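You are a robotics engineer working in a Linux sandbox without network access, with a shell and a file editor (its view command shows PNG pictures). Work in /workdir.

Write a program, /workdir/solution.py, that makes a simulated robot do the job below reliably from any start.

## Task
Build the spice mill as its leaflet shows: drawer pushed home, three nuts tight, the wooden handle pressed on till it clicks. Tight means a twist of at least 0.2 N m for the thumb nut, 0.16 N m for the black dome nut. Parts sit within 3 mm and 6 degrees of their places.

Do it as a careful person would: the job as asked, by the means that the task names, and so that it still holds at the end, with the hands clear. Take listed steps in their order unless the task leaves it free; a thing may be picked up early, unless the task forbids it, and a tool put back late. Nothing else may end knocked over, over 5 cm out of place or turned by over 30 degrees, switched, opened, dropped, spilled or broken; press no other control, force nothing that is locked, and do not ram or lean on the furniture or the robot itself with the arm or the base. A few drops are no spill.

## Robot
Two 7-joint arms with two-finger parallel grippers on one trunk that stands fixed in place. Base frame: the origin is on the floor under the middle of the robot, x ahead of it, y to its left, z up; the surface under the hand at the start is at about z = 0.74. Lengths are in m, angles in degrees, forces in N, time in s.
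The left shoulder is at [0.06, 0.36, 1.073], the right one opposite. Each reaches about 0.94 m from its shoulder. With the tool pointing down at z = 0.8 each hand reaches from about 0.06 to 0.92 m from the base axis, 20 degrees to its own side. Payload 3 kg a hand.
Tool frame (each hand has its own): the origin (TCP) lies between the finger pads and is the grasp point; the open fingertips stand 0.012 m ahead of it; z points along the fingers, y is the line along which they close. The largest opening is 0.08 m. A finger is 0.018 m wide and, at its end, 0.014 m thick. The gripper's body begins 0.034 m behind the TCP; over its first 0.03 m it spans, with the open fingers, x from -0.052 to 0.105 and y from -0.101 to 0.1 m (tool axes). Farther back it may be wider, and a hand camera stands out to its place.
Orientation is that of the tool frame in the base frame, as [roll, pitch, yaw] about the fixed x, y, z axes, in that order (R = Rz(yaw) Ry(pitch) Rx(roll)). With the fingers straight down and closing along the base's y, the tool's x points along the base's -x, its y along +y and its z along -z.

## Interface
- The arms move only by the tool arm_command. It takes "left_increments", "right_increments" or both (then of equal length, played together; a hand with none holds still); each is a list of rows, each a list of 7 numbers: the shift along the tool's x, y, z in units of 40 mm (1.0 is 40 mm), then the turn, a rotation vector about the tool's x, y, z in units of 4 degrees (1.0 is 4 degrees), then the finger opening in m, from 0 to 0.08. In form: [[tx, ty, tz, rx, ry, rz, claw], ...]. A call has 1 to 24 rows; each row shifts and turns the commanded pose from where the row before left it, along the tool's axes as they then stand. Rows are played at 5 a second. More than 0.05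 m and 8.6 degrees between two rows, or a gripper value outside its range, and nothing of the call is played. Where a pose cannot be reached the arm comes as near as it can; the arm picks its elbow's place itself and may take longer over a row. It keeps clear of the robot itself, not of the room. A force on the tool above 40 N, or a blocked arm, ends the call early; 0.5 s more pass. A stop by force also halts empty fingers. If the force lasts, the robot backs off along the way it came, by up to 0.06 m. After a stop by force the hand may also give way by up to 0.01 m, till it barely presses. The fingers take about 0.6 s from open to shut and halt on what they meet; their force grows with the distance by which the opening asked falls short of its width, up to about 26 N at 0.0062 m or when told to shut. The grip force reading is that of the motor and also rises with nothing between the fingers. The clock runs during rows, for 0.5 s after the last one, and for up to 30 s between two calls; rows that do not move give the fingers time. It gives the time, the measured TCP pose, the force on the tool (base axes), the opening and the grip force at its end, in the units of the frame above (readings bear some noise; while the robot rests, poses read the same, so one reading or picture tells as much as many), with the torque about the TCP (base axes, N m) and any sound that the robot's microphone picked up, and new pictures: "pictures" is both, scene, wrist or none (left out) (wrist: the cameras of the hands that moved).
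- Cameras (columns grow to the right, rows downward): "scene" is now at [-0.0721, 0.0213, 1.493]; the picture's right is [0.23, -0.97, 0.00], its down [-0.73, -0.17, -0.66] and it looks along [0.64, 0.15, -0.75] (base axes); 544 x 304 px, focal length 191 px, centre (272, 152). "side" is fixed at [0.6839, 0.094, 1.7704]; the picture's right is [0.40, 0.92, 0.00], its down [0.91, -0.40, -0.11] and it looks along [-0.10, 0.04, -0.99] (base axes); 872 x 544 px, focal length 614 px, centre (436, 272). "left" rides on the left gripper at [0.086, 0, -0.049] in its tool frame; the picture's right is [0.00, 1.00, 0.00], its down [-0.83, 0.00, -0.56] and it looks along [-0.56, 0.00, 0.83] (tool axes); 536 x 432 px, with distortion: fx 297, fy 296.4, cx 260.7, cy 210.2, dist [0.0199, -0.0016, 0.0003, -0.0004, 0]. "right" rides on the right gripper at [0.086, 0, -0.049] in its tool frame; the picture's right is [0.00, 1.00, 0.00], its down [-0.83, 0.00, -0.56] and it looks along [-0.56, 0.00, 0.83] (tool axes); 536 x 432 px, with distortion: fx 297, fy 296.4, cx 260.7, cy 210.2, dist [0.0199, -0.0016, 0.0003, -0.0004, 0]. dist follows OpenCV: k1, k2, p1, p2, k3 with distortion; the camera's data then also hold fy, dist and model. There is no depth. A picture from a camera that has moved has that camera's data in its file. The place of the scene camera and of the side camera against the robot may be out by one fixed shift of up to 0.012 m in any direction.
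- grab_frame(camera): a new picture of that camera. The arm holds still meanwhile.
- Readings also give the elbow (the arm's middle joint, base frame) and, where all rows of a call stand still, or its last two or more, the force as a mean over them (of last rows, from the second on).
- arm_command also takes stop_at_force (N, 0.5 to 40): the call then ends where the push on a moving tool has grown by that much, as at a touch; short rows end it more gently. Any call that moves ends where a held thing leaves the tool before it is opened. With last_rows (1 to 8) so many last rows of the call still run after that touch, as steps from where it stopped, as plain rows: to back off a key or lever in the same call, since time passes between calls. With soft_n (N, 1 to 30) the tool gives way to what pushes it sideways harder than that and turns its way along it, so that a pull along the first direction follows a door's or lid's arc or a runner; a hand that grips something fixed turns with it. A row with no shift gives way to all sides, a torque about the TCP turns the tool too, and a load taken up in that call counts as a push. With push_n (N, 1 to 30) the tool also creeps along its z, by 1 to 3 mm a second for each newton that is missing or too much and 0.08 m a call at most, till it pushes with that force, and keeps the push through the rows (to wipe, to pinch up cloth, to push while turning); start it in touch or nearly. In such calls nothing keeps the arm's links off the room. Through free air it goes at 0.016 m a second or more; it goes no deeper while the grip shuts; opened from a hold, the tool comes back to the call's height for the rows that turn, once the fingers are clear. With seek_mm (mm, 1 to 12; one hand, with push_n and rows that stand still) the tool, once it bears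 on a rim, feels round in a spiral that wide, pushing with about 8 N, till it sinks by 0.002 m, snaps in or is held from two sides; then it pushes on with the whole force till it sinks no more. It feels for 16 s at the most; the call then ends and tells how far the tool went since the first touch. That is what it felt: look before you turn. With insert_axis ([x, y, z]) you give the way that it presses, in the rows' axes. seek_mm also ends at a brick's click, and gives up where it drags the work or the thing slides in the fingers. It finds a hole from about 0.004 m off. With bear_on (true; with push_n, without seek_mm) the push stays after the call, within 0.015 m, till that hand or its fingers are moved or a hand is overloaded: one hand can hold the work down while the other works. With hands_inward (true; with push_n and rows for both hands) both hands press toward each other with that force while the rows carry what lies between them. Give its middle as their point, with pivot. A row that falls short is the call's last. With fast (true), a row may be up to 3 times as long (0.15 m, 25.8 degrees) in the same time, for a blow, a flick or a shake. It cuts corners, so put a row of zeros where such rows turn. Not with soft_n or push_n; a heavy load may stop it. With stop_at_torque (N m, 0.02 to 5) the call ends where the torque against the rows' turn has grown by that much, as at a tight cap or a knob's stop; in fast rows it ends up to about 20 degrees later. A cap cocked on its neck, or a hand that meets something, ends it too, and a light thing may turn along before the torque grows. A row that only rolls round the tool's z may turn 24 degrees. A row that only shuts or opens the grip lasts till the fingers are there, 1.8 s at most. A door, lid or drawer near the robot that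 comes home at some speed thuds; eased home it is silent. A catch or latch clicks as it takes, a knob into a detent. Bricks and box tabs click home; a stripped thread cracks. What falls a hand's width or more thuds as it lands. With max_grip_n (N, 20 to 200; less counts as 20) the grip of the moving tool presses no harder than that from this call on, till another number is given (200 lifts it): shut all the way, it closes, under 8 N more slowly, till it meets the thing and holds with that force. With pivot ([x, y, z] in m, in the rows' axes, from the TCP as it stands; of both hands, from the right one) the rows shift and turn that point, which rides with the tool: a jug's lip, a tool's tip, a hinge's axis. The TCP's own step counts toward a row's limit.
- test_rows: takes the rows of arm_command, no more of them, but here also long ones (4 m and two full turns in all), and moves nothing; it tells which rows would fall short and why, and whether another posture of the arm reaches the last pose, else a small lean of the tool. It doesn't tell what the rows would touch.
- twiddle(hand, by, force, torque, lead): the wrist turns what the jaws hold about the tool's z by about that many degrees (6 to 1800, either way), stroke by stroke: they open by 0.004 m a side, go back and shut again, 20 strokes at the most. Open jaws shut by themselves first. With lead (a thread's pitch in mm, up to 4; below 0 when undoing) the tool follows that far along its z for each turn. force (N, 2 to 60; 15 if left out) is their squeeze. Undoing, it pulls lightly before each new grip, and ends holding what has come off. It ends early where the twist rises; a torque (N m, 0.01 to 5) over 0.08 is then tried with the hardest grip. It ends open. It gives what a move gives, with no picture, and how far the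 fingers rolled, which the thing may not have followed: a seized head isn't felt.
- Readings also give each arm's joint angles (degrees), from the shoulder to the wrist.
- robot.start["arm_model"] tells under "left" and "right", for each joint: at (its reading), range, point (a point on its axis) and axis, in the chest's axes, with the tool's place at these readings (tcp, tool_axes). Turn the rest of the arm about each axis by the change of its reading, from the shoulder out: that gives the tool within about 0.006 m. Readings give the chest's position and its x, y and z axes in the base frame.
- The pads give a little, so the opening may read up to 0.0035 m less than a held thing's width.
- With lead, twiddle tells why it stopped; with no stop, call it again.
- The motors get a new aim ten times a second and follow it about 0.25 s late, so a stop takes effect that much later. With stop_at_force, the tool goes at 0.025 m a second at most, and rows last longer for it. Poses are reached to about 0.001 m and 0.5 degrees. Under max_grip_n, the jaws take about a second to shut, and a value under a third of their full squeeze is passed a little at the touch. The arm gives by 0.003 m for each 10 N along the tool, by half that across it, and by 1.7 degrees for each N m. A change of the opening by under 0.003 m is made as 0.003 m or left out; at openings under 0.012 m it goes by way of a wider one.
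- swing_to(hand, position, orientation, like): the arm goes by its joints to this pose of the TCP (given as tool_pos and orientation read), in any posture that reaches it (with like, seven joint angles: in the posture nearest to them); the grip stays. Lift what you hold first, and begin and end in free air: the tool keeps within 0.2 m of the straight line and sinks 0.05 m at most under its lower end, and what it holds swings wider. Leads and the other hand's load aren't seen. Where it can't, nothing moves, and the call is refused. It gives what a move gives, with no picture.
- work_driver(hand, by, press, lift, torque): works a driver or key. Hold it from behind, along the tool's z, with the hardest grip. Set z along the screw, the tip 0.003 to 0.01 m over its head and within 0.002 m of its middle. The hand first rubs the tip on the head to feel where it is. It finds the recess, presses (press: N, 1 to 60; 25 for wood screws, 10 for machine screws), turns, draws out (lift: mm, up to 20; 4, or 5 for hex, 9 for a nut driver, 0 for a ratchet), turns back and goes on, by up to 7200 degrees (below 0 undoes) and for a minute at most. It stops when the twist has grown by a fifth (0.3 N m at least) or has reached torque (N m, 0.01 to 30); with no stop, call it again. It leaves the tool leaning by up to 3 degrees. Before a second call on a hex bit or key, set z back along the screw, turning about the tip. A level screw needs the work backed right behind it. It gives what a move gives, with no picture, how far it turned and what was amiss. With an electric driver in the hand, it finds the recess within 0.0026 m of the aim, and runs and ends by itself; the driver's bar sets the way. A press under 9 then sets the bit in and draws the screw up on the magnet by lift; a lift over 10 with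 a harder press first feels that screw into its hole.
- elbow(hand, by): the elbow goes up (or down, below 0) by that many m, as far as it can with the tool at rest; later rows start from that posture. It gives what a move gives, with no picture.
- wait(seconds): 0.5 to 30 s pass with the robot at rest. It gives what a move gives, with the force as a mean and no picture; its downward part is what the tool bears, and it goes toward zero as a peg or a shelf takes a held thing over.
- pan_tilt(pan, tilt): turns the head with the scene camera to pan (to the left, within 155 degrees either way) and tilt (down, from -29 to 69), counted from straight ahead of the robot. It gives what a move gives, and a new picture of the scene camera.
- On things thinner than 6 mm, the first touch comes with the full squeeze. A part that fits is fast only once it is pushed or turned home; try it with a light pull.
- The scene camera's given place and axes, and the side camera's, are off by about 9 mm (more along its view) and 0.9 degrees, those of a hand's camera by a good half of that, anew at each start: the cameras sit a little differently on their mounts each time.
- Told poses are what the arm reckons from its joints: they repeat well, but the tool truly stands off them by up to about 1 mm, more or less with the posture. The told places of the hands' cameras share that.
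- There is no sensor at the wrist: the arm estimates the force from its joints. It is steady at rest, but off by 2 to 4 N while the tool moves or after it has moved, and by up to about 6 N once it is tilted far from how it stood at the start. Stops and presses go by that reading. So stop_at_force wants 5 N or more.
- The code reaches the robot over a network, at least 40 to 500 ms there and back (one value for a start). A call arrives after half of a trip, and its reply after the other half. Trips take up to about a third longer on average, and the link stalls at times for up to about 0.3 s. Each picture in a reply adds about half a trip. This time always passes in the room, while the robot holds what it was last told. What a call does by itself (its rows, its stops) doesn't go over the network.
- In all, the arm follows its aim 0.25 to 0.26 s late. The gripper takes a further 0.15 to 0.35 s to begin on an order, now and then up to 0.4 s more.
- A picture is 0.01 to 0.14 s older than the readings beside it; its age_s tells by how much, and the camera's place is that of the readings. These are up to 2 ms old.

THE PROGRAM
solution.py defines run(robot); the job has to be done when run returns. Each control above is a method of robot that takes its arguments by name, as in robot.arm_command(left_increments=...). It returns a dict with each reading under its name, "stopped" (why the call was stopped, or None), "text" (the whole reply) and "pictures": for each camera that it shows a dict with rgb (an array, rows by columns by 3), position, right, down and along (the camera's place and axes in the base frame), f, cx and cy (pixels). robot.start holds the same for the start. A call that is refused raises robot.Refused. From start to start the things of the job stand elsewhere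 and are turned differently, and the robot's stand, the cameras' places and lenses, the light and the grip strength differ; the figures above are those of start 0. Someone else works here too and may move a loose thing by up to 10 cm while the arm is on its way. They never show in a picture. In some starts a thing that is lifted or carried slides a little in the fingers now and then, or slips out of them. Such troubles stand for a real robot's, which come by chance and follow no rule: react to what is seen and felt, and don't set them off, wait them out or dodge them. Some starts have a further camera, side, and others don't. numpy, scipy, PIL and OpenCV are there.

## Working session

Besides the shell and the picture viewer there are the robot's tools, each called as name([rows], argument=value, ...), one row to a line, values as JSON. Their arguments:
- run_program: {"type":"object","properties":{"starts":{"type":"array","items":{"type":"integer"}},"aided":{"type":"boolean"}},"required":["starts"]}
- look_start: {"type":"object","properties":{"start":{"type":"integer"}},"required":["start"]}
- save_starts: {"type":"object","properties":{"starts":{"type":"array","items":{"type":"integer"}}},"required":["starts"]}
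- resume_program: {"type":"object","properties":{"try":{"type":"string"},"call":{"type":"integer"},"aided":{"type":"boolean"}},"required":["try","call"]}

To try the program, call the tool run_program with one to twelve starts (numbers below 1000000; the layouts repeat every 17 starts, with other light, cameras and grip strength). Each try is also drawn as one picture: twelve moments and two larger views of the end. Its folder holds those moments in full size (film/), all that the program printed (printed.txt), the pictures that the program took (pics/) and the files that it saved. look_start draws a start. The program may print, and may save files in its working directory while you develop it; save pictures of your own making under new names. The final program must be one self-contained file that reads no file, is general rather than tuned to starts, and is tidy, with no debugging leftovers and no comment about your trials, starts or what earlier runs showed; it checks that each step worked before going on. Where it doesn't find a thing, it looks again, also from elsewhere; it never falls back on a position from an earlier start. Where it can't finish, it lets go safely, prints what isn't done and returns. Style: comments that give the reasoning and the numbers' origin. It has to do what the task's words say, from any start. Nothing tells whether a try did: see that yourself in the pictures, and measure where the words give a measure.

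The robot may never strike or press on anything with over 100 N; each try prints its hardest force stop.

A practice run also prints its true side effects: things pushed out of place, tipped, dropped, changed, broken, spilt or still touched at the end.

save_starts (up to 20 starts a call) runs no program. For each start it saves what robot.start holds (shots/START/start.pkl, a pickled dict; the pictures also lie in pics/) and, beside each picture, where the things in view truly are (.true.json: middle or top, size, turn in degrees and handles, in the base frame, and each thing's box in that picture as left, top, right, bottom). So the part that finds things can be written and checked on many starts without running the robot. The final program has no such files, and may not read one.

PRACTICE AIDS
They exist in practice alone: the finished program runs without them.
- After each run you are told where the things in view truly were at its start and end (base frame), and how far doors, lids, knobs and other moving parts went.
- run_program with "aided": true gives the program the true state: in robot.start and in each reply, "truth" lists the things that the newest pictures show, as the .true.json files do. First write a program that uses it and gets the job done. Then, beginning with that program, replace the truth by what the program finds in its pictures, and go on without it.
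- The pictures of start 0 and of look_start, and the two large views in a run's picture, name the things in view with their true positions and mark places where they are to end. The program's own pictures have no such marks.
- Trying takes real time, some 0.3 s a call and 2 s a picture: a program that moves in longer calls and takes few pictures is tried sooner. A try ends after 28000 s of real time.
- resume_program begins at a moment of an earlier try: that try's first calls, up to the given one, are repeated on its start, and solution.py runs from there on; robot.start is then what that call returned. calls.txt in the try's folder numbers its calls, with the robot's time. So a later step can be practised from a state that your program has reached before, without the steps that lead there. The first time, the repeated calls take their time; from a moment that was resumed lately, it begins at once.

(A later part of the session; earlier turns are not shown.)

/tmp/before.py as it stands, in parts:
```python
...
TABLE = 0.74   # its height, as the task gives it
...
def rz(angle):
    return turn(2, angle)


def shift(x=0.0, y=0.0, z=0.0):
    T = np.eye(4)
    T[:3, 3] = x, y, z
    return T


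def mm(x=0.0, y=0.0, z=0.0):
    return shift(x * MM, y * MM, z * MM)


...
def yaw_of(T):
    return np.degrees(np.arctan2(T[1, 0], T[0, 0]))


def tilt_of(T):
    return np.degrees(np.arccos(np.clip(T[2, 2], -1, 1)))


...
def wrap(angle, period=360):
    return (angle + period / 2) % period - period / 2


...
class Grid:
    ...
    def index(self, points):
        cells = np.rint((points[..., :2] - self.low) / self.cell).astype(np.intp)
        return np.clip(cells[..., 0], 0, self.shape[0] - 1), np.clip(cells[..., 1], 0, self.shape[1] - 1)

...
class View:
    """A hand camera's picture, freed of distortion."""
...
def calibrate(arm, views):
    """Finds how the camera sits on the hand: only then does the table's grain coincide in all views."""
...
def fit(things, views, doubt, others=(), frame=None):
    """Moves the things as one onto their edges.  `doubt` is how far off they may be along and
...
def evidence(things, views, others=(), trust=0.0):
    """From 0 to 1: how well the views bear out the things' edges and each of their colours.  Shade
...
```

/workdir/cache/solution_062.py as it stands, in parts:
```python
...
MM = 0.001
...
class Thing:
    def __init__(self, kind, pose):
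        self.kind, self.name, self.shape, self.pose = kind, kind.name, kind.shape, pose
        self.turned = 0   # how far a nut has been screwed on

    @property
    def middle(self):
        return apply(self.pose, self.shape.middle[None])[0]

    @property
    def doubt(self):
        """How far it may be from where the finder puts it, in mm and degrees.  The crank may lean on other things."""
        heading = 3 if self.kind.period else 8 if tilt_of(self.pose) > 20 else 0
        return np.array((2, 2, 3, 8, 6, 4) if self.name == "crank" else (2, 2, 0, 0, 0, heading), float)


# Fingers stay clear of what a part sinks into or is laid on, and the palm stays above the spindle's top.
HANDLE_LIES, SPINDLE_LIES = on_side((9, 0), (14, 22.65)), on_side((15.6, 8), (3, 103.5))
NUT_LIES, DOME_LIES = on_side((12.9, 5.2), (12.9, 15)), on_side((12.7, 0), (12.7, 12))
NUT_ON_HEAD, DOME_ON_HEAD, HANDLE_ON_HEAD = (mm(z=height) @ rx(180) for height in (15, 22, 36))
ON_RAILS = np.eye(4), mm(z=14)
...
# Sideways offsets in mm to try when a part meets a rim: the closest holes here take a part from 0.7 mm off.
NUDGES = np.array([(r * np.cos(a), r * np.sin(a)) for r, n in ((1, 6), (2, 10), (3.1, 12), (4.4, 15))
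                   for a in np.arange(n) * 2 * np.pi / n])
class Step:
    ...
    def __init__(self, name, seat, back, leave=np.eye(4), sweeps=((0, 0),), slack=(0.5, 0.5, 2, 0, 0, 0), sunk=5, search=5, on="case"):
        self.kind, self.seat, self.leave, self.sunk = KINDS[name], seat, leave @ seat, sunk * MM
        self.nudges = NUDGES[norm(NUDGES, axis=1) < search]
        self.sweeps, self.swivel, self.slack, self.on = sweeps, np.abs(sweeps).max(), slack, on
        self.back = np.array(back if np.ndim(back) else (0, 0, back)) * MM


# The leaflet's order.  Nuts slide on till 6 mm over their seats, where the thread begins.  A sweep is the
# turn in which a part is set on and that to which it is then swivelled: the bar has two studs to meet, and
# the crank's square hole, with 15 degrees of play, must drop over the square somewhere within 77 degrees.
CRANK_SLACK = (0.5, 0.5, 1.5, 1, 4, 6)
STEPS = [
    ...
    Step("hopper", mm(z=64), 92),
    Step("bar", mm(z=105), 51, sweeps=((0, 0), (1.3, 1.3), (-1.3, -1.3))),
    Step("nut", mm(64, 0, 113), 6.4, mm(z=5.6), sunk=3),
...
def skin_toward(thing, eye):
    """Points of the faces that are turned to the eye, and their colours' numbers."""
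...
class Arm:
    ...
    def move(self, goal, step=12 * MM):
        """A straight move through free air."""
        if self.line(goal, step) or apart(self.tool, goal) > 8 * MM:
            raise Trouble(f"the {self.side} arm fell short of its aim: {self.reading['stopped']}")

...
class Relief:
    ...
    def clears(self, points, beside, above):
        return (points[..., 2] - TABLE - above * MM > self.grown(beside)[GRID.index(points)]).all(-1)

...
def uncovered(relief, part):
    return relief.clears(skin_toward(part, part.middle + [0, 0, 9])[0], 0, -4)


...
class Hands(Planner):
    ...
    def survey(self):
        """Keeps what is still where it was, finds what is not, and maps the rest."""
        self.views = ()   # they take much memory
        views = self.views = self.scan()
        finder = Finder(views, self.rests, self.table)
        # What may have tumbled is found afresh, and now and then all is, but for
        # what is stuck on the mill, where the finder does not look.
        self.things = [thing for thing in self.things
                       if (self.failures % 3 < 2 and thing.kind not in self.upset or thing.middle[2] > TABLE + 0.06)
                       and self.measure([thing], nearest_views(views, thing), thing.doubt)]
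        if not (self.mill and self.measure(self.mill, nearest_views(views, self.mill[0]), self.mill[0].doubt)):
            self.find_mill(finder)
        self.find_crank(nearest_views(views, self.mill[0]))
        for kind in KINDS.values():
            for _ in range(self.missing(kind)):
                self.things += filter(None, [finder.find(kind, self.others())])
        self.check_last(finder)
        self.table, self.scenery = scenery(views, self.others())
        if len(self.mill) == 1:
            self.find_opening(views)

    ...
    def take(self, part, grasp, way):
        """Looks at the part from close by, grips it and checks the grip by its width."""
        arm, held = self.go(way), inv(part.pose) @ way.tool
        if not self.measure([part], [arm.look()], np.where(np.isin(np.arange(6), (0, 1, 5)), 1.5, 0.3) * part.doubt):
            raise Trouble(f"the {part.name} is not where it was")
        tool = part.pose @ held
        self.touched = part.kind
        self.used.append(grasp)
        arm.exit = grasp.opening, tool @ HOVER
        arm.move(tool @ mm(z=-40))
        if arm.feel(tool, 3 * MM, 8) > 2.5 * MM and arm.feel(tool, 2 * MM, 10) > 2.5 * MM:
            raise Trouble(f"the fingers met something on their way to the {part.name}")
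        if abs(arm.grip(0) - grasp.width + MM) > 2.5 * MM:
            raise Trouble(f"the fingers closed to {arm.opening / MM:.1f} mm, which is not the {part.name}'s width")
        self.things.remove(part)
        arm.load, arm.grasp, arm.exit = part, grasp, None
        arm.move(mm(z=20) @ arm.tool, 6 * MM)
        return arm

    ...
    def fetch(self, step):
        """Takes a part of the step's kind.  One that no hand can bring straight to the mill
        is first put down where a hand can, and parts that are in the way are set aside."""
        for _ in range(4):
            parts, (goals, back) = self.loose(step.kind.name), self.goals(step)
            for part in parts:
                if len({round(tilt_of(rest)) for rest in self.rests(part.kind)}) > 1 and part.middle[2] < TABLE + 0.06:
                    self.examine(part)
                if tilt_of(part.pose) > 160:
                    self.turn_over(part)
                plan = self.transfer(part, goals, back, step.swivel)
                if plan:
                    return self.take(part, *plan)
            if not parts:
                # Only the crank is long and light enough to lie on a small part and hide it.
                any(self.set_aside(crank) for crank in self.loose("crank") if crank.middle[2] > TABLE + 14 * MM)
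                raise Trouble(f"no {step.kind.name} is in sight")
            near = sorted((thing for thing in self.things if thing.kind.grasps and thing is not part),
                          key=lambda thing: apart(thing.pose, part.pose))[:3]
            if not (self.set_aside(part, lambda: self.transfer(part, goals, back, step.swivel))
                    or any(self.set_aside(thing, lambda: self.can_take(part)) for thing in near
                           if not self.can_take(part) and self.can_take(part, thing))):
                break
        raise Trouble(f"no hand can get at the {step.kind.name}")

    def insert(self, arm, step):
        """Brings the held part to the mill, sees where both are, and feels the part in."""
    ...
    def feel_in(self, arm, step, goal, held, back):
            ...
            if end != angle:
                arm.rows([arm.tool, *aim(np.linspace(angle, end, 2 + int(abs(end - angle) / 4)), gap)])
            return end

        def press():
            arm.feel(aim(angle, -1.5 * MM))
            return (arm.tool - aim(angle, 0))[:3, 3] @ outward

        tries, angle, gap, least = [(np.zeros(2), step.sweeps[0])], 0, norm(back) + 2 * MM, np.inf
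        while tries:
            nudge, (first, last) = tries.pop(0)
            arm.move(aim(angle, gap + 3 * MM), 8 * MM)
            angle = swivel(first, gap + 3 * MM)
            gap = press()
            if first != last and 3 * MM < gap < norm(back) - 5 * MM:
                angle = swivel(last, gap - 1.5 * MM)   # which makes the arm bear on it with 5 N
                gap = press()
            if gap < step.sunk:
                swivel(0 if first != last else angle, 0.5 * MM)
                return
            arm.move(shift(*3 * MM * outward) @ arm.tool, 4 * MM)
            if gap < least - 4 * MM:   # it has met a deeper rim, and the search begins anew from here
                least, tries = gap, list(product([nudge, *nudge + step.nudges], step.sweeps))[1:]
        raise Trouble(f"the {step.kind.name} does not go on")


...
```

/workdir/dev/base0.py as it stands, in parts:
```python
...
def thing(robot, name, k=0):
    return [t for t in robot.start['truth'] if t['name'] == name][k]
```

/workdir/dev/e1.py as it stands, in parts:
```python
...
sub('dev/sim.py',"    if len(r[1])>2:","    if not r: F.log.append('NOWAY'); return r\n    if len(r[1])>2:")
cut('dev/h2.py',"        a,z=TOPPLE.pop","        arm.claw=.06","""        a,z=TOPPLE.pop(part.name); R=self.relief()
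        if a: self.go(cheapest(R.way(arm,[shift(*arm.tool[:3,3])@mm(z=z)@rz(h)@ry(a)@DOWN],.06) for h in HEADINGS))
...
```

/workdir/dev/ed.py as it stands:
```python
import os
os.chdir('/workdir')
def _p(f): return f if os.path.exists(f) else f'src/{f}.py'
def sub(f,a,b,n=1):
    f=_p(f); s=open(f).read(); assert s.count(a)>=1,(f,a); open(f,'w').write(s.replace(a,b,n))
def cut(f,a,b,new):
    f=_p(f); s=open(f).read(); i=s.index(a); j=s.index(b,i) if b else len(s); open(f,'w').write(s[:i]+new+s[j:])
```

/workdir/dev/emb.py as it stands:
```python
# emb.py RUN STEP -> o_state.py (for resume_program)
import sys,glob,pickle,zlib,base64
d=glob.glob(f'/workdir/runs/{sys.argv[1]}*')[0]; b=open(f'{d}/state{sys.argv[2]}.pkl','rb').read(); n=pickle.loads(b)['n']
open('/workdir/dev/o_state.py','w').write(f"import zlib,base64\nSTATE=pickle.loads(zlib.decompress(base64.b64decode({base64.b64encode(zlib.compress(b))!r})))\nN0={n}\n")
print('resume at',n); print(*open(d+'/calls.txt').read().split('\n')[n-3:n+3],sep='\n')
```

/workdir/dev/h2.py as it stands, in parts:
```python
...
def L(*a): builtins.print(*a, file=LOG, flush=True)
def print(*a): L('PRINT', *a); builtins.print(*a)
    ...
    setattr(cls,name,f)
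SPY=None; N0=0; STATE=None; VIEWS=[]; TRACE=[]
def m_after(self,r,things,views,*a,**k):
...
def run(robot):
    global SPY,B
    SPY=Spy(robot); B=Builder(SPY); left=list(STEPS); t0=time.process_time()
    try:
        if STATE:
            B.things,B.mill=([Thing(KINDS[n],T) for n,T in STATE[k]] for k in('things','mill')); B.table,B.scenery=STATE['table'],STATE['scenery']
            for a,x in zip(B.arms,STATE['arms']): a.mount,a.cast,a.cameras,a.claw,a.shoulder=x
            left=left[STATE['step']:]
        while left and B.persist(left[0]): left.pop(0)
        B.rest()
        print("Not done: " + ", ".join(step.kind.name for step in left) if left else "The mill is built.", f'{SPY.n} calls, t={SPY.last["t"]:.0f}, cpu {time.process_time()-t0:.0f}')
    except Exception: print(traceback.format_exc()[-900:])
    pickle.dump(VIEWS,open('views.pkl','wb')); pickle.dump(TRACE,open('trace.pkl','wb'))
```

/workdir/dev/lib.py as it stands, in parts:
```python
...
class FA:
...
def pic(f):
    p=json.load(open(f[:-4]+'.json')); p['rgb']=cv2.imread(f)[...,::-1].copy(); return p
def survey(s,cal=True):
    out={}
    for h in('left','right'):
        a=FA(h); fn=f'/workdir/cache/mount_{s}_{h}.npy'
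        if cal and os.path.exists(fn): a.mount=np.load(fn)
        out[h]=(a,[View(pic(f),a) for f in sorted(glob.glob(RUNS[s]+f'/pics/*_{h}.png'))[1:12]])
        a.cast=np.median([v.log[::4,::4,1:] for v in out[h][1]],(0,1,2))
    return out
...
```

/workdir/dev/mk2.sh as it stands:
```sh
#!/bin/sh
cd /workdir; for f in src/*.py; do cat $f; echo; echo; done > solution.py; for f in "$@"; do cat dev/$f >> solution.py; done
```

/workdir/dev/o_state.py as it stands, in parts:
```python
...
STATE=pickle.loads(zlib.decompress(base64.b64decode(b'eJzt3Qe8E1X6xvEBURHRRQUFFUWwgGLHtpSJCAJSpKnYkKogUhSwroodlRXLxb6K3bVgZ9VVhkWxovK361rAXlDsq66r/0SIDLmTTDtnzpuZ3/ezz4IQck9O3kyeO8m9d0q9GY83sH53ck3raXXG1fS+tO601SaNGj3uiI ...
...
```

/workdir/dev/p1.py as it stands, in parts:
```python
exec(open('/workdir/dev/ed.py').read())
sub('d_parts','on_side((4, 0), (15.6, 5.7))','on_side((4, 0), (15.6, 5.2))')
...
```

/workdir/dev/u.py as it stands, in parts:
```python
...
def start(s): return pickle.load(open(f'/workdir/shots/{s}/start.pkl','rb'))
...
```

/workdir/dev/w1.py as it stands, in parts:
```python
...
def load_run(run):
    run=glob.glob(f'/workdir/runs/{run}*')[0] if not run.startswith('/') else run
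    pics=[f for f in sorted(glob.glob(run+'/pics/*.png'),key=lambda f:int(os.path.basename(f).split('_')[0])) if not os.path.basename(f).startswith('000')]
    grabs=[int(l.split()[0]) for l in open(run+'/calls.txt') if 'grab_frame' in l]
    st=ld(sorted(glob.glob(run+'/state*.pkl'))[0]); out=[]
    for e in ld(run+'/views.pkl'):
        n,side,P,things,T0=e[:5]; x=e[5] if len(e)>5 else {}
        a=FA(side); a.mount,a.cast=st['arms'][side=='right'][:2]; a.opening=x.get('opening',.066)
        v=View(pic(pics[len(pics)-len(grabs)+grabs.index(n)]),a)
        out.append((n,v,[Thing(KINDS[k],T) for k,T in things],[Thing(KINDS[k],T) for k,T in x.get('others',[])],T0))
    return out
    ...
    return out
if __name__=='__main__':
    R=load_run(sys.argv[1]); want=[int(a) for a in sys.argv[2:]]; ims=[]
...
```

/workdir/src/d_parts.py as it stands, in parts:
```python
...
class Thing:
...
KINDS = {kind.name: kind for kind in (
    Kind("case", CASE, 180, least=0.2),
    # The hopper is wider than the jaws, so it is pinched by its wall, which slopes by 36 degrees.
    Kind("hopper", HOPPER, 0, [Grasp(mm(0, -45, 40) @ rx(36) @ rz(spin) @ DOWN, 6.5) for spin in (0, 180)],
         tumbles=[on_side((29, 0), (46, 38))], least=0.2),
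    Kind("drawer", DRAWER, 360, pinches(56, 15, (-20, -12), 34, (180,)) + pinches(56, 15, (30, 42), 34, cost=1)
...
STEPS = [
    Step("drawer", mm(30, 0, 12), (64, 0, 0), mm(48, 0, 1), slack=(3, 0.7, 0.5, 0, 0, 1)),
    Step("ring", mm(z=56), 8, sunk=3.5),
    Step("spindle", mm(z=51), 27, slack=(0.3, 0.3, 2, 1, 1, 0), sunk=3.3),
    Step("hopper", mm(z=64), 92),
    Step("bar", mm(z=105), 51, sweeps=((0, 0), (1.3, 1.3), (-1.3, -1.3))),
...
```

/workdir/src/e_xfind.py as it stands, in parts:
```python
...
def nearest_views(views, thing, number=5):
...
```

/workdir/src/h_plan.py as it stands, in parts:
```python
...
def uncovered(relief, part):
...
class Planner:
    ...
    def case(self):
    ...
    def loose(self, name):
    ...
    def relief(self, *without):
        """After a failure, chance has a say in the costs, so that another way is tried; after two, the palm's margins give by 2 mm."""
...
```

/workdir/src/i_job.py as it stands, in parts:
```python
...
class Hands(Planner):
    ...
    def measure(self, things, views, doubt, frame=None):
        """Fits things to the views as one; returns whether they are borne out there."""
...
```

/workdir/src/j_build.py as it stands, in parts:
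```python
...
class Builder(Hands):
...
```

View /workdir/pics/b179.png

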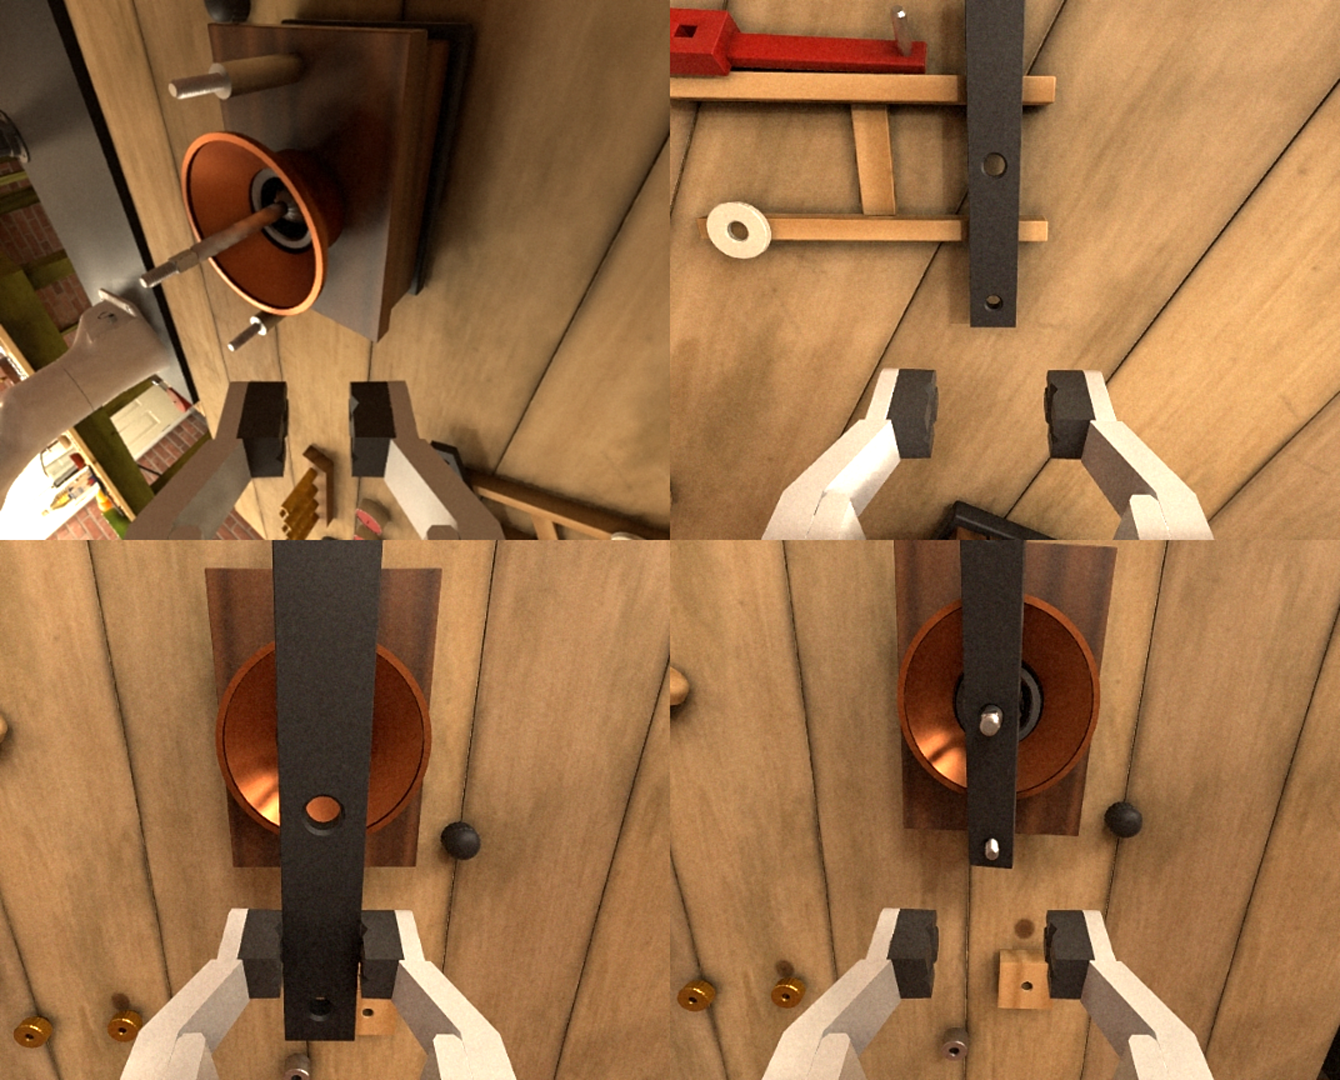

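```bash
cd /workdir/dev; cat > k6.py <<'E'
# rebuild states of an unaided run from its pictures
ONLY='abcdefghij'
exec(open('lib.py').read()); exec(open('w1.py').read().split('def whole')[1].split('def parts_of')[0].join(['def whole','']))
d='/workdir/runs/064_start179'
class R: start=start(9)
B=Builder(R); V=[]
def P(a,b,h): return [f for f in sorted(glob.glob(d+f'/pics/*_{h}.png')) if a<=int(os.path.basename(f)[:3])<=b]
for arm in B.arms:
    own=[View(pic(f),arm) for f in P(1,54,arm.side)]; calibrate(arm,own); V+=own
B.scan=lambda:V; B.glance=lambda t:[]; B.find_opening=lambda v:0; B.survey()
B.things=[t for t in B.things if t.name not in('drawer','ring','spindle','hopper')]
B.mill[0].pose=shift(.542,.105,TABLE)@rz(-91)
B.mill+=[Thing(s.kind,B.case@s.seat) for s in STEPS[:4]]
V2=[View(pic(f),arm) for arm in B.arms for f in P(284,330,arm.side)]
print(B.measure(B.mill,nearest_views(V2,B.mill[0]),B.mill[0].doubt),B.case[:3,3],yaw_of(B.case))
def keep(n,name):
    pickle.dump(dict(n=n,things=[(t.name,t.pose) for t in B.things],mill=[(t.name,t.pose) for t in B.mill],table=B.table,scenery=B.scenery,
            arms=[(a.mount,a.cast,a.cameras,.032,a.shoulder) for a in B.arms],step=4),open(d+f'/state{name}.pkl','wb'))
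keep(155,4); keep(155,0)
bar=B.loose('bar')[0]; B.things.remove(bar); bar.pose=B.case@STEPS[4].seat; B.mill.append(bar); keep(244,44)
B.things.append(B.mill.pop()); bar.pose=mm(z=7)@bar.pose
print('uncovered',uncovered(B.relief(bar),bar),uncovered(B.relief(bar,*B.mill),bar))
print(B.measure([bar],nearest_views(V2,bar),(2,2,3,8,6,4)),bar.middle,yaw_of(bar.pose),tilt_of(bar.pose),(inv(B.case)@bar.pose).round(3))
E
(python k6.py &
python - <<'E'
import numpy as np
from itertools import product
N=np.array([(0,0)]+[(r*np.cos(a),r*np.sin(a)) for r,n in((1,6),(2,10),(3.1,12)) for a in np.arange(n)*2*np.pi/n])
rng=np.random.default_rng(0)
for sy in .25,.45:
  E=rng.normal(size=(40000,3))*[.45,.35,sy]
  for name,yaw,k in ('old',1.3,None),('new',1.3,1.1),('new',.9,1.5),('new',.7,2),('yaw first',.7,1),('yaw first',.5,1):
    T=list(product(N,(0,yaw,-yaw)))
    if k: T.sort(key=lambda t:np.hypot(*t[0])+k*abs(t[1]))
    T=np.array([(*n,a) for n,a in T]); e=E[:,None]+T
    a,b=(np.hypot(e[...,0],e[...,1]+s*64*np.radians(e[...,2]))<.9 for s in(1,-1))
    ok=a&b; first=np.where(ok.any(1),ok.argmax(1),len(T)); m=first>0
    half=((a&~b)&(np.arange(len(T))<first[:,None])).sum(1)
    print(sy,name,yaw,f'miss {m.mean():.2f} tries {first[m].mean():.1f} never {(first[m]==len(T)).mean():.3f} near-only {half[m].mean():.2f} >=3: {(half[m]>=3).mean():.3f}')
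E
wait)
```

```text
0.25 old 1.3 miss 0.20 tries 22.2 never 0.168 near-only 2.31 >=3: 0.345
0.25 new 1.3 miss 0.20 tries 17.4 never 0.168 near-only 1.64 >=3: 0.178
0.25 new 0.9 miss 0.20 tries 8.3 never 0.046 near-only 1.06 >=3: 0.129
0.25 new 0.7 miss 0.20 tries 4.4 never 0.001 near-only 0.85 >=3: 0.084
0.25 yaw first 0.7 miss 0.20 tries 4.6 never 0.001 near-only 0.98 >=3: 0.077
0.25 yaw first 0.5 miss 0.20 tries 4.1 never 0.001 near-only 0.90 >=3: 0.057
0.45 old 1.3 miss 0.38 tries 33.3 never 0.325 near-only 3.04 >=3: 0.440
0.45 new 1.3 miss 0.38 tries 32.6 never 0.325 near-only 3.05 >=3: 0.421
0.45 new 0.9 miss 0.38 tries 11.0 never 0.044 near-only 1.75 >=3: 0.287
0.45 new 0.7 miss 0.38 tries 8.3 never 0.018 near-only 1.62 >=3: 0.254
0.45 yaw first 0.7 miss 0.38 tries 5.3 never 0.018 near-only 0.93 >=3: 0.084
0.45 yaw first 0.5 miss 0.38 tries 8.4 never 0.056 near-only 1.19 >=3: 0.119
True [0.5414298  0.10432922 0.74      ] -90.56707587182046
uncovered False True
True [0.54395182 0.10413816 0.85911083] -88.24772442868905 6.142078598434726 [[ 0.993 -0.041 -0.107  0.001]
 [ 0.04   0.999 -0.01   0.003]
 [ 0.107  0.006  0.994  0.115]
 [ 0.     0.     0.     1.   ]]
```

```bash
cd /workdir
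python - <<'E'
exec(open('/workdir/dev/ed.py').read())
cut('d_parts','''    @property
    def doubt(self):''','# Fingers stay clear of','''    @property
    def aloft(self):
        """Whether it is above the case's top; a loose part that high is stuck on the mill."""
        return self.middle[2] > TABLE + 65 * MM

    @property
    def doubt(self):
        """How far it may be from where it is thought to be, in mm and degrees.
        The crank may lean on other things, and the bar on a stud."""
        if self.name == "crank" or self.name == "bar" and self.aloft:
            return np.array((2, 2, 3, 8, 6, 4), float)
        return np.array((2, 2, 0, 0, 0, 3 if self.kind.period else 8 if tilt_of(self.pose) > 20 else 0), float)


''')
sub('d_parts','sweeps=((0, 0), (1.3, 1.3), (-1.3, -1.3))),','sweeps=[(angle, angle) for angle in (0, 0.7, -0.7, 1.4, -1.4)]),')
cut('d_parts',"# The leaflet's order.",'CRANK_SLACK =','''# The leaflet's order.  Nuts slide on till 6 mm over their seats, where the thread begins.  A sweep is the
# turn in which a part is set on and that to which it is then swivelled: the bar's two studs leave it 0.8 degrees
# either way, and the crank's square hole, with 15 degrees of play, must drop over the square within 77 degrees.
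''')
sub('h_plan','    return relief.clears(skin_toward(','    return part.aloft or relief.clears(skin_toward(')
sub('i_job','or thing.middle[2] > TABLE + 0.06)','or thing.aloft)')
sub('i_job','and part.middle[2] < TABLE + 0.06:','and not part.aloft:')
sub('i_job','''        arm.move(mm(z=20) @ arm.tool, 6 * MM)
''','''        if part.aloft:   # askew on the spindle, it would bind and draw that out
            arm.move(mm(z=10) @ shift(*part.middle) @ rz(yaw_of(part.pose)) @ shift(*-part.shape.middle) @ held, 2 * MM)
        arm.move(mm(z=20) @ arm.tool, 6 * MM)
''')
sub('i_job','''                least, tries = gap, list(product([nudge, *nudge + step.nudges], step.sweeps))[1:]
''','''                least, tries = gap, [(nudge + offset, sweep) for offset, sweep in step.tries[1:]]
''')
sub('i_job','[(np.zeros(2), step.sweeps[0])], 0,','step.tries[:1], 0,')
sub('d_parts','for r, n in ((1, 6),','for r, n in ((0, 1), (1, 6),')
sub('d_parts','''        self.nudges = NUDGES[norm(NUDGES, axis=1) < search]
        self.sweeps, self.swivel, self.slack, self.on = sweeps, np.abs''','''        self.tries = sorted(product(NUDGES[norm(NUDGES, axis=1) < search], sweeps),   # the likeliest errors first
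                            key=lambda each: round(norm(each[0]), 1) + 1.5 * each[1][0] ** 2)
        self.swivel, self.slack, self.on = np.abs''')
sub('dev/h2.py',"left=left[STATE['step']:]","left=left[STATE['step']:LAST]")
sub('dev/h2.py',"SPY=None;","LAST=None; SPY=None;")
E
grep -n "\.sweeps\|\.nudges" src/*.py; python dev/emb.py 064_start179 44; echo "LAST=5" >> dev/o_state.py; dev/mk2.sh h2.py o_state.py; cd /tmp; python -c "
import sys; sys.path.insert(0,'/workdir'); import solution as s
for k in 4,9,11: print([(n.round(1).tolist(),w[0]) for n,w in s.STEPS[k].tries[:12]],len(s.STEPS[k].tries))"
```

```text
resume at 244
242 401.5 s arm_command
243 402.6 s arm_command
244 404.8 s arm_command
245 404.9 s grab_frame
246 407.2 s arm_command
247 411.0 s swing_to
[([0.0, 0.0], 0), ([0.0, 0.0], 0.7), ([0.0, 0.0], -0.7), ([1.0, 0.0], 0), ([0.5, 0.9], 0), ([-0.5, 0.9], 0), ([-1.0, 0.0], 0), ([-0.5, -0.9], 0), ([0.5, -0.9], 0), ([1.0, 0.0], 0.7), ([1.0, 0.0], -0.7), ([0.5, 0.9], 0.7)] 220
[([0.0, 0.0], -39), ([1.0, 0.0], -39), ([0.5, 0.9], -39), ([-0.5, 0.9], -39), ([-1.0, 0.0], -39), ([-0.5, -0.9], -39), ([0.5, -0.9], -39), ([2.0, 0.0], -39), ([1.6, 1.2], -39), ([0.6, 1.9], -39), ([-0.6, 1.9], -39), ([-1.6, 1.2], -39)] 44
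[([0.0, 0.0], 0), ([1.0, 0.0], 0), ([0.5, 0.9], 0), ([-0.5, 0.9], 0), ([-1.0, 0.0], 0), ([-0.5, -0.9], 0), ([0.5, -0.9], 0), ([2.0, 0.0], 0), ([1.6, 1.2], 0), ([0.6, 1.9], 0), ([-0.6, 1.9], 0), ([-1.6, 1.2], 0)] 17
```

resume_program(try="064_start179", call=244, aided=true)

```text
start 179: the program ran to its end; ended at 413 s after 4 calls; force stops 0; side effects: none; picture: runs/065_start179/film.png
truly, at the start (base frame, m): mill case middle [0.617, 0.096, 0.802], turned -115.0 degrees; mill drawer middle [0.493, -0.158, 0.758], turned 73.0 degrees; grinding ring middle [0.398, -0.029, 0.751], turned 75.0 degrees; mill spindle middle [0.785, 0.284, 0.792], turned 130.0 degrees; copper hopper middle [0.618, 0.27, 0.76], turned 79.0 degrees; bridge bar middle [0.676, -0.172, 0.758], turned -62.0 degrees; nylon washer middle [0.763, -0.091, 0.756], turned -62.0 degrees; steel collar middle [0.569, 0.432, 0.748], turned 72.0 degrees; red crank middle [0.769, -0.177, 0.755], turned -153.0 degrees; thumb nut middle [0.72, 0.371, 0.747], turned -34.0 degrees; thumb nut middle [0.802, 0.376, 0.747], turned -161.0 degrees; black dome nut middle [0.439, 0.192, 0.751], turned 148.0 degrees; wooden crank handle middle [0.772, 0.112, 0.753], turned 47.0 degrees; spindle holder middle [0.505, 0.35, 0.749], turned -90.0 degrees; brass post middle [0.5, -0.319, 0.787], turned -90.0 degrees; mill parts rest middle [0.724, -0.146, 0.747], turned -62.0 degrees
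truly, at the end (base frame, m): mill case middle [0.542, 0.105, 0.802], turned -91.0 degrees; mill drawer middle [0.542, 0.075, 0.77], turned -91.0 degrees; grinding ring middle [0.542, 0.105, 0.807], turned 40.0 degrees; mill spindle middle [0.544, 0.106, 0.843], turned 99.0 degrees; copper hopper middle [0.542, 0.103, 0.824], turned 124.0 degrees; bridge bar middle [0.545, 0.106, 0.859], turned -88.0 degrees; nylon washer middle [0.763, -0.091, 0.756], turned -62.0 degrees; steel collar middle [0.569, 0.432, 0.748], turned 72.0 degrees; red crank middle [0.769, -0.177, 0.755], turned -153.0 degrees; thumb nut middle [0.72, 0.371, 0.747], turned -34.0 degrees; thumb nut middle [0.802, 0.376, 0.747], turned -161.0 degrees; black dome nut middle [0.439, 0.192, 0.751], turned 148.0 degrees; wooden crank handle middle [0.772, 0.112, 0.753], turned 47.0 degrees; brass post middle [0.5, -0.363, 0.787], turned -90.0 degrees; brass post middle [0.5, -0.319, 0.787], turned -90.0 degrees; brass post middle [0.5, -0.407, 0.787], turned -90.0 degrees
The mill is built. 248 calls, t=413, cpu 2
```

```bash
cd /workdir; cat runs/065_start179/log.txt; ls runs/065_start179/pics | grep png; grep -h -B1 "inspect bar" runs/0[456]*/log.txt | grep -v "^--" | paste - - | awk '{print $6,$8,$(NF)}' | tr '\n' ';'; cd dev; cat > k7.py <<'E'
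exec(open('w1.py').read().replace("__name__=='__main__'","0"))
C=[]
for run in sorted(glob.glob('/workdir/runs/061_*/views.pkl'))+['/workdir/runs/065_start179/views.pkl']:
    run=os.path.dirname(run)
    pics=[f for f in sorted(glob.glob(run+'/pics/*.png'),key=lambda f:int(os.path.basename(f).split('_')[0])) if not os.path.basename(f).startswith('000')]
    grabs=[int(l.split()[0]) for l in open(run+'/calls.txt') if 'grab_frame' in l]; st=ld(sorted(glob.glob(run+'/state*.pkl'))[0])
    for n,side,P,things,T0,x in ld(run+'/views.pkl'):
        if things[0][0]=='bar' and .84<things[0][1][2,3]<.86:
            a=FA(side); a.mount,a.cast=st['arms'][side=='right'][:2]; a.opening=x['opening']
            C.append((run[-12:],View(pic(pics[len(pics)-len(grabs)+grabs.index(n)]),a),T0,[Thing(KINDS[k],T) for k,T in x['others']]))
C.append(('064',View(pic('/workdir/runs/064_start179/pics/279_right.png'),C[-1][1].arm),*C[-1][2:]))
for name,v,T0,others in C:
    case=[t for t in others if t.name=='case'][0].pose; out=name
    for slack in (.5,.5,2,0,0,0),(.7,1.5,4,0,4,1.5),(.5,1.5,3,0,3,1.5):
        b=Thing(KINDS['bar'],T0); fit([b],[v],slack,others,T0); D=inv(case@mm(z=105))@b.pose
        out+=f' | {(D[:3,3]*1e3).round(1).tolist()} t{tilt_of(D):.1f} y{wrap(yaw_of(D),180):.1f} e{evidence([b],[v],others,.5):.2f}'
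    print(out)
E
python k7.py
```

```text
== #244 t=405 bar
   #247 measure casex6 1v edge 0.41 col 0.64 ok err [1.1, -1.3, 0.7] yaw 0.3 tilt 0/0
   #247 measure barx1 1v edge 0.27 col 0.76 ok err [-1.3, -3.2, -7.8] yaw -2.7 tilt 0/12
   inspect bar [0.9, 0.6, 1.5]
PRINT The mill is built. 248 calls, t=413, cpu 2
282_right.png
0.70 0.78 0.1];0.83 0.94 -0.7];0.81 0.94 -0.4];0.77 0.89 0.0];0.75 0.91 -0.3];0.77 0.93 0.8];0.78 0.92 -1.5];0.80 0.93 1.2];0.82 0.90 -0.5];0.77 0.92 -0.5];0.82 0.92 -1.0];0.74 0.73 -0.3];0.71 0.68 -0.9];0.77 0.91 -0.8];0.80 0.89 -0.4];0.78 0.90 -0.5];0.76 0.92 -0.0];0.81 0.85 -1.1];0.74 0.93 0.7];0.77 0.70 -0.4];0.77 0.90 0.0];0.73 0.89 -0.3];0.77 0.88 -0.3];0.81 0.90 -0.2];0.72 0.90 0.0];0.76 0.93 -0.2];0.73 0.89 -0.7];0.82 0.90 -0.2];0.79 0.93 -1.0];0.76 0.91 0.4];0.81 0.91 1.1];0.82 0.94 0.3];0.82 0.94 -0.2];0.83 0.91 0.8];0.27 0.76 1.5];061_start137 | [0.3, 0.1, -1.0] t0.0 y0.0 e0.76 | [0.4, 0.2, -1.6] t0.4 y-0.1 e0.77 | [0.2, 0.1, -1.4] t0.5 y-0.1 e0.75
061_start140 | [-0.4, -0.1, 0.4] t0.0 y0.0 e0.72 | [-0.5, -0.0, -1.2] t2.2 y-0.0 e0.72 | [-0.4, -0.0, -0.9] t2.0 y-0.0 e0.71
061_start141 | [0.5, -0.2, 1.1] t0.0 y0.0 e0.77 | [0.6, -0.2, 0.3] t0.7 y-0.1 e0.77 | [0.5, -0.3, 0.4] t0.8 y-0.1 e0.77
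061_start142 | [0.3, -0.1, 0.3] t0.0 y0.0 e0.79 | [0.3, -0.1, 0.3] t0.1 y0.2 e0.80 | [0.3, -0.1, 0.3] t0.1 y0.2 e0.80
061_start144 | [-0.5, 0.1, -0.2] t0.0 y0.0 e0.79 | [-0.4, 0.1, -0.6] t0.6 y0.0 e0.79 | [0.0, 0.1, -0.5] t1.1 y0.1 e0.79
065_start179 | [0.9, 0.6, 1.5] t0.0 y0.0 e0.24 | [-1.2, 2.5, 12.3] t10.2 y2.4 e0.63 | [-0.6, 2.6, 10.4] t7.9 y2.4 e0.56
064 | [-0.1, 0.2, 1.3] t0.0 y0.0 e0.31 | [-0.0, 2.2, 10.7] t7.1 y2.5 e0.68 | [-0.1, 2.3, 9.3] t6.1 y2.5 e0.67
```

```bash
cd /workdir; python - <<'E'
exec(open('/workdir/dev/ed.py').read())
sub('d_parts','1.4, -1.4)]),','1.4, -1.4)], slack=(0.7, 1.5, 4, 0, 4, 1.5)),')
E
dev/mk2.sh h2.py o_state.py
```

```text
(no output)
```

resume_program(try="064_start179", call=244, aided=true)

```text
start 179: the program ran to its end; ended at 502 s after 70 calls; force stops 0; side effects: none; picture: runs/066_start179/film.png
truly, at the start (base frame, m): mill case middle [0.617, 0.096, 0.802], turned -115.0 degrees; mill drawer middle [0.493, -0.158, 0.758], turned 73.0 degrees; grinding ring middle [0.398, -0.029, 0.751], turned 75.0 degrees; mill spindle middle [0.785, 0.284, 0.792], turned 130.0 degrees; copper hopper middle [0.618, 0.27, 0.76], turned 79.0 degrees; bridge bar middle [0.676, -0.172, 0.758], turned -62.0 degrees; nylon washer middle [0.763, -0.091, 0.756], turned -62.0 degrees; steel collar middle [0.569, 0.432, 0.748], turned 72.0 degrees; red crank middle [0.769, -0.177, 0.755], turned -153.0 degrees; thumb nut middle [0.72, 0.371, 0.747], turned -34.0 degrees; thumb nut middle [0.802, 0.376, 0.747], turned -161.0 degrees; black dome nut middle [0.439, 0.192, 0.751], turned 148.0 degrees; wooden crank handle middle [0.772, 0.112, 0.753], turned 47.0 degrees; spindle holder middle [0.505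, 0.35, 0.749], turned -90.0 degrees; brass post middle [0.5, -0.319, 0.787], turned -90.0 degrees; mill parts rest middle [0.724, -0.146, 0.747], turned -62.0 degrees
truly, at the end (base frame, m): mill case middle [0.542, 0.105, 0.802], turned -91.0 degrees; mill drawer middle [0.542, 0.075, 0.77], turned -91.0 degrees; grinding ring middle [0.542, 0.105, 0.807], turned 40.0 degrees; mill spindle middle [0.542, 0.105, 0.843], turned 99.0 degrees; copper hopper middle [0.542, 0.103, 0.824], turned 124.0 degrees; bridge bar middle [0.542, 0.105, 0.849], turned -91.0 degrees; nylon washer middle [0.763, -0.091, 0.756], turned -62.0 degrees; steel collar middle [0.569, 0.432, 0.748], turned 72.0 degrees; red crank middle [0.769, -0.177, 0.755], turned -153.0 degrees; thumb nut middle [0.72, 0.371, 0.747], turned -34.0 degrees; thumb nut middle [0.802, 0.376, 0.747], turned -161.0 degrees; black dome nut middle [0.439, 0.192, 0.751], turned 148.0 degrees; wooden crank handle middle [0.772, 0.112, 0.753], turned 47.0 degrees; brass post middle [0.5, -0.363, 0.787], turned -90.0 degrees; brass post middle [0.5, -0.319, 0.787], turned -90.0 degrees; brass post middle [0.5, -0.407, 0.787], turned -90.0 degrees
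Attempt 1 at the bar failed: the bar stands 12 mm too high.
The mill is built. 314 calls, t=502, cpu 13
```

```bash
cd /workdir; cut -c1-180 runs/066_start179/log.txt
```

```text
== #244 t=405 bar
   #247 measure casex6 1v edge 0.43 col 0.65 ok err [1.2, 0.4, -0.4] yaw 0.4 tilt 0/0
   #247 measure barx1 1v edge 0.70 col 0.86 ok err [0.6, 0.2, 1.2] yaw -0.3 tilt 9/12
   inspect bar [-0.2, 2.4, 11.6]
PRINT Attempt 1 at the bar failed: the bar stands 12 mm too high.
   #295 measure casex5 5v edge 0.54 col 0.54 ok err [-0.4, -1.1, -0.4] yaw 0.3 tilt 0/0
  #295 survey missing [] [0.542 0.104] -91
== #295 t=460 bar
   #299 measure barx1 1v edge 0.75 col 0.88 ok err [-1.0, -0.1, 1.4] yaw -0.0 tilt 11/12
  #304 took bar left lean 15 width 21.6 cost 0.7
   #307 measure casex5 1v edge 0.75 col 0.61 ok err [-0.4, -2.9, 1.0] yaw 0.4 tilt 0/0
   #307 in hand [-0.6, 0.0, 0.4] [0.1, -3.3, -0.0] ev 0.58 err [-0.4, -1.7, 0.2] yaw -0.5 tilt 3/4
    #310 feel short 1.8
   #313 measure casex6 1v edge 0.60 col 0.64 ok err [-0.4, -0.5, -0.1] yaw 0.5 tilt 0/0
   #313 measure barx1 1v edge 0.82 col 0.90 ok err [-0.4, -0.8, 0.8] yaw 0.6 tilt 0/0
   inspect bar [0.3, 0.0, 0.9]
PRINT The mill is built. 314 calls, t=502, cpu 13
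```

```bash
cd /workdir; python dev/emb.py 064_start179 4 | head -1; cat >> dev/o_state.py <<'E'
LAST=5
ERR=[(0,0,0),(0,0,1.1),(0,0,-1.1),(1.5,0,0),(-1.5,0,0),(0,1.4,0),(0,-1.4,0),(1,.6,.7)]
_fi=Builder.feel_in
def feel_in(self,arm,step,goal,held,back):
    x,y,a=ERR.pop(0) if ERR else (0,0,0); L('ERR',x,y,a)
    return _fi(self,arm,step,goal@mm(x,y)@rz(a),held,back)
Builder.feel_in=feel_in
_p=Builder.persist
def persist(self,step):
    while _p(self,step):
        if not ERR: return True
        self.things.append(self.mill.pop())
Builder.persist=persist
E
dev/mk2.sh h2.py o_state.py
```

```text
resume at 155
```

resume_program(try="064_start179", call=155, aided=true)

```text
start 179: the program ran to its end; ended at 713 s after 301 calls; force stops 0; side effects: none; picture: runs/067_start179/film.png
truly, at the start (base frame, m): mill case middle [0.617, 0.096, 0.802], turned -115.0 degrees; mill drawer middle [0.493, -0.158, 0.758], turned 73.0 degrees; grinding ring middle [0.398, -0.029, 0.751], turned 75.0 degrees; mill spindle middle [0.785, 0.284, 0.792], turned 130.0 degrees; copper hopper middle [0.618, 0.27, 0.76], turned 79.0 degrees; bridge bar middle [0.676, -0.172, 0.758], turned -62.0 degrees; nylon washer middle [0.763, -0.091, 0.756], turned -62.0 degrees; steel collar middle [0.569, 0.432, 0.748], turned 72.0 degrees; red crank middle [0.769, -0.177, 0.755], turned -153.0 degrees; thumb nut middle [0.72, 0.371, 0.747], turned -34.0 degrees; thumb nut middle [0.802, 0.376, 0.747], turned -161.0 degrees; black dome nut middle [0.439, 0.192, 0.751], turned 148.0 degrees; wooden crank handle middle [0.772, 0.112, 0.753], turned 47.0 degrees; spindle holder middle [0.505, 0.35, 0.749], turned -90.0 degrees; brass post middle [0.5,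 -0.319, 0.787], turned -90.0 degrees; mill parts rest middle [0.724, -0.146, 0.747], turned -62.0 degrees
truly, at the end (base frame, m): mill case middle [0.541, 0.104, 0.802], turned -90.0 degrees; mill drawer middle [0.541, 0.074, 0.77], turned -90.0 degrees; grinding ring middle [0.541, 0.104, 0.807], turned 40.0 degrees; mill spindle middle [0.541, 0.104, 0.843], turned 101.0 degrees; copper hopper middle [0.541, 0.102, 0.824], turned 125.0 degrees; bridge bar middle [0.541, 0.104, 0.849], turned -89.0 degrees; nylon washer middle [0.763, -0.091, 0.756], turned -62.0 degrees; steel collar middle [0.569, 0.432, 0.748], turned 72.0 degrees; red crank middle [0.769, -0.177, 0.755], turned -153.0 degrees; thumb nut middle [0.72, 0.371, 0.747], turned -34.0 degrees; thumb nut middle [0.802, 0.376, 0.747], turned -161.0 degrees; black dome nut middle [0.439, 0.192, 0.751], turned 148.0 degrees; wooden crank handle middle [0.772, 0.112, 0.753], turned 47.0 degrees; brass post middle [0.5, -0.363, 0.787], turned -90.0 degrees; brass post middle [0.5, -0.319, 0.787], turned -90.0 degrees; brass post middle [0.5, -0.407, 0.787], turned -90.0 degrees
The mill is built. 456 calls, t=713, cpu 20
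```

```bash
cd /workdir; awk '/^ERR/{printf "\n%s :", $0} /feel short/{printf " %s",$4} /inspect/{printf " => %s %s %s",$3,$4,$5} /PRINT/{printf "\n%s",$0} /in hand/{printf "\n   hand %s %s %s %s %s %s  yaw %s tilt %s",$4,$5,$6,$7,$8,$9,$(NF-2),$NF}' runs/067_start179/log.txt
```

```text
   hand [-0.3, -0.8, -0.8] [-0.2, -0.2, 0.3]  yaw 0.1 tilt 0/0
ERR 0 0 0 : 11.0 13.1 12.5 15.5 7.5 1.1 => [0.2, 0.4, -0.5]
   hand [-1.0, -0.7, -0.5] [0.2, 1.1, -0.1]  yaw -0.0 tilt 1/1
ERR 0 0 1.1 : 20.1 20.9 20.1 21.0 20.9 19.1 4.1 => [-0.4, -0.3, -0.6]
   hand [-0.4, -0.7, -0.4] [-0.2, -0.4, 0.3]  yaw -0.1 tilt 0/0
ERR 0 0 -1.1 : 19.1 => [-0.5, -0.0, -0.9]
   hand [2.2, -0.7, 0.1] [-0.1, -1.8, 0.2]  yaw 0.2 tilt 2/2
ERR 1.5 0 0 : => [-0.5, 0.3, -0.4]
   hand [-2.1, -0.7, -1.3] [0.3, 0.9, -0.1]  yaw 0.0 tilt 1/1
ERR -1.5 0 0 : 20.7 20.7 20.9 20.8 21.0 20.7 20.1 19.6 19.4 20.6 20.5 20.7 20.9 18.7 19.4 1.5 => [0.4, -0.1, -0.2]
   hand [-1.0, -0.7, 0.2] [0.1, -0.0, 0.1]  yaw 0.1 tilt 0/0
ERR 0 1.4 0 : 19.8 20.6 17.3 18.8 10.1 12.3 11.4 13.7 16.8 17.5 => [-0.3, 0.4, 0.0]
   hand [1.4, -0.7, -0.7] [-0.0, -0.1, 0.2]  yaw 0.2 tilt 0/0
ERR 0 -1.4 0 : 20.6 19.8 20.5 20.5 21.0 19.9 1.6 => [-0.6, -0.0, -0.4]
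   hand [1.1, -0.7, -0.6] [-0.0, -0.9, 0.2]  yaw 0.1 tilt 1/1
ERR 1 0.6 0.7 : 20.0 19.9 7.6 1.8 => [-0.7, -0.3, 0.3]
PRINT The mill is built. 456 calls, t=713, cpu 20
```

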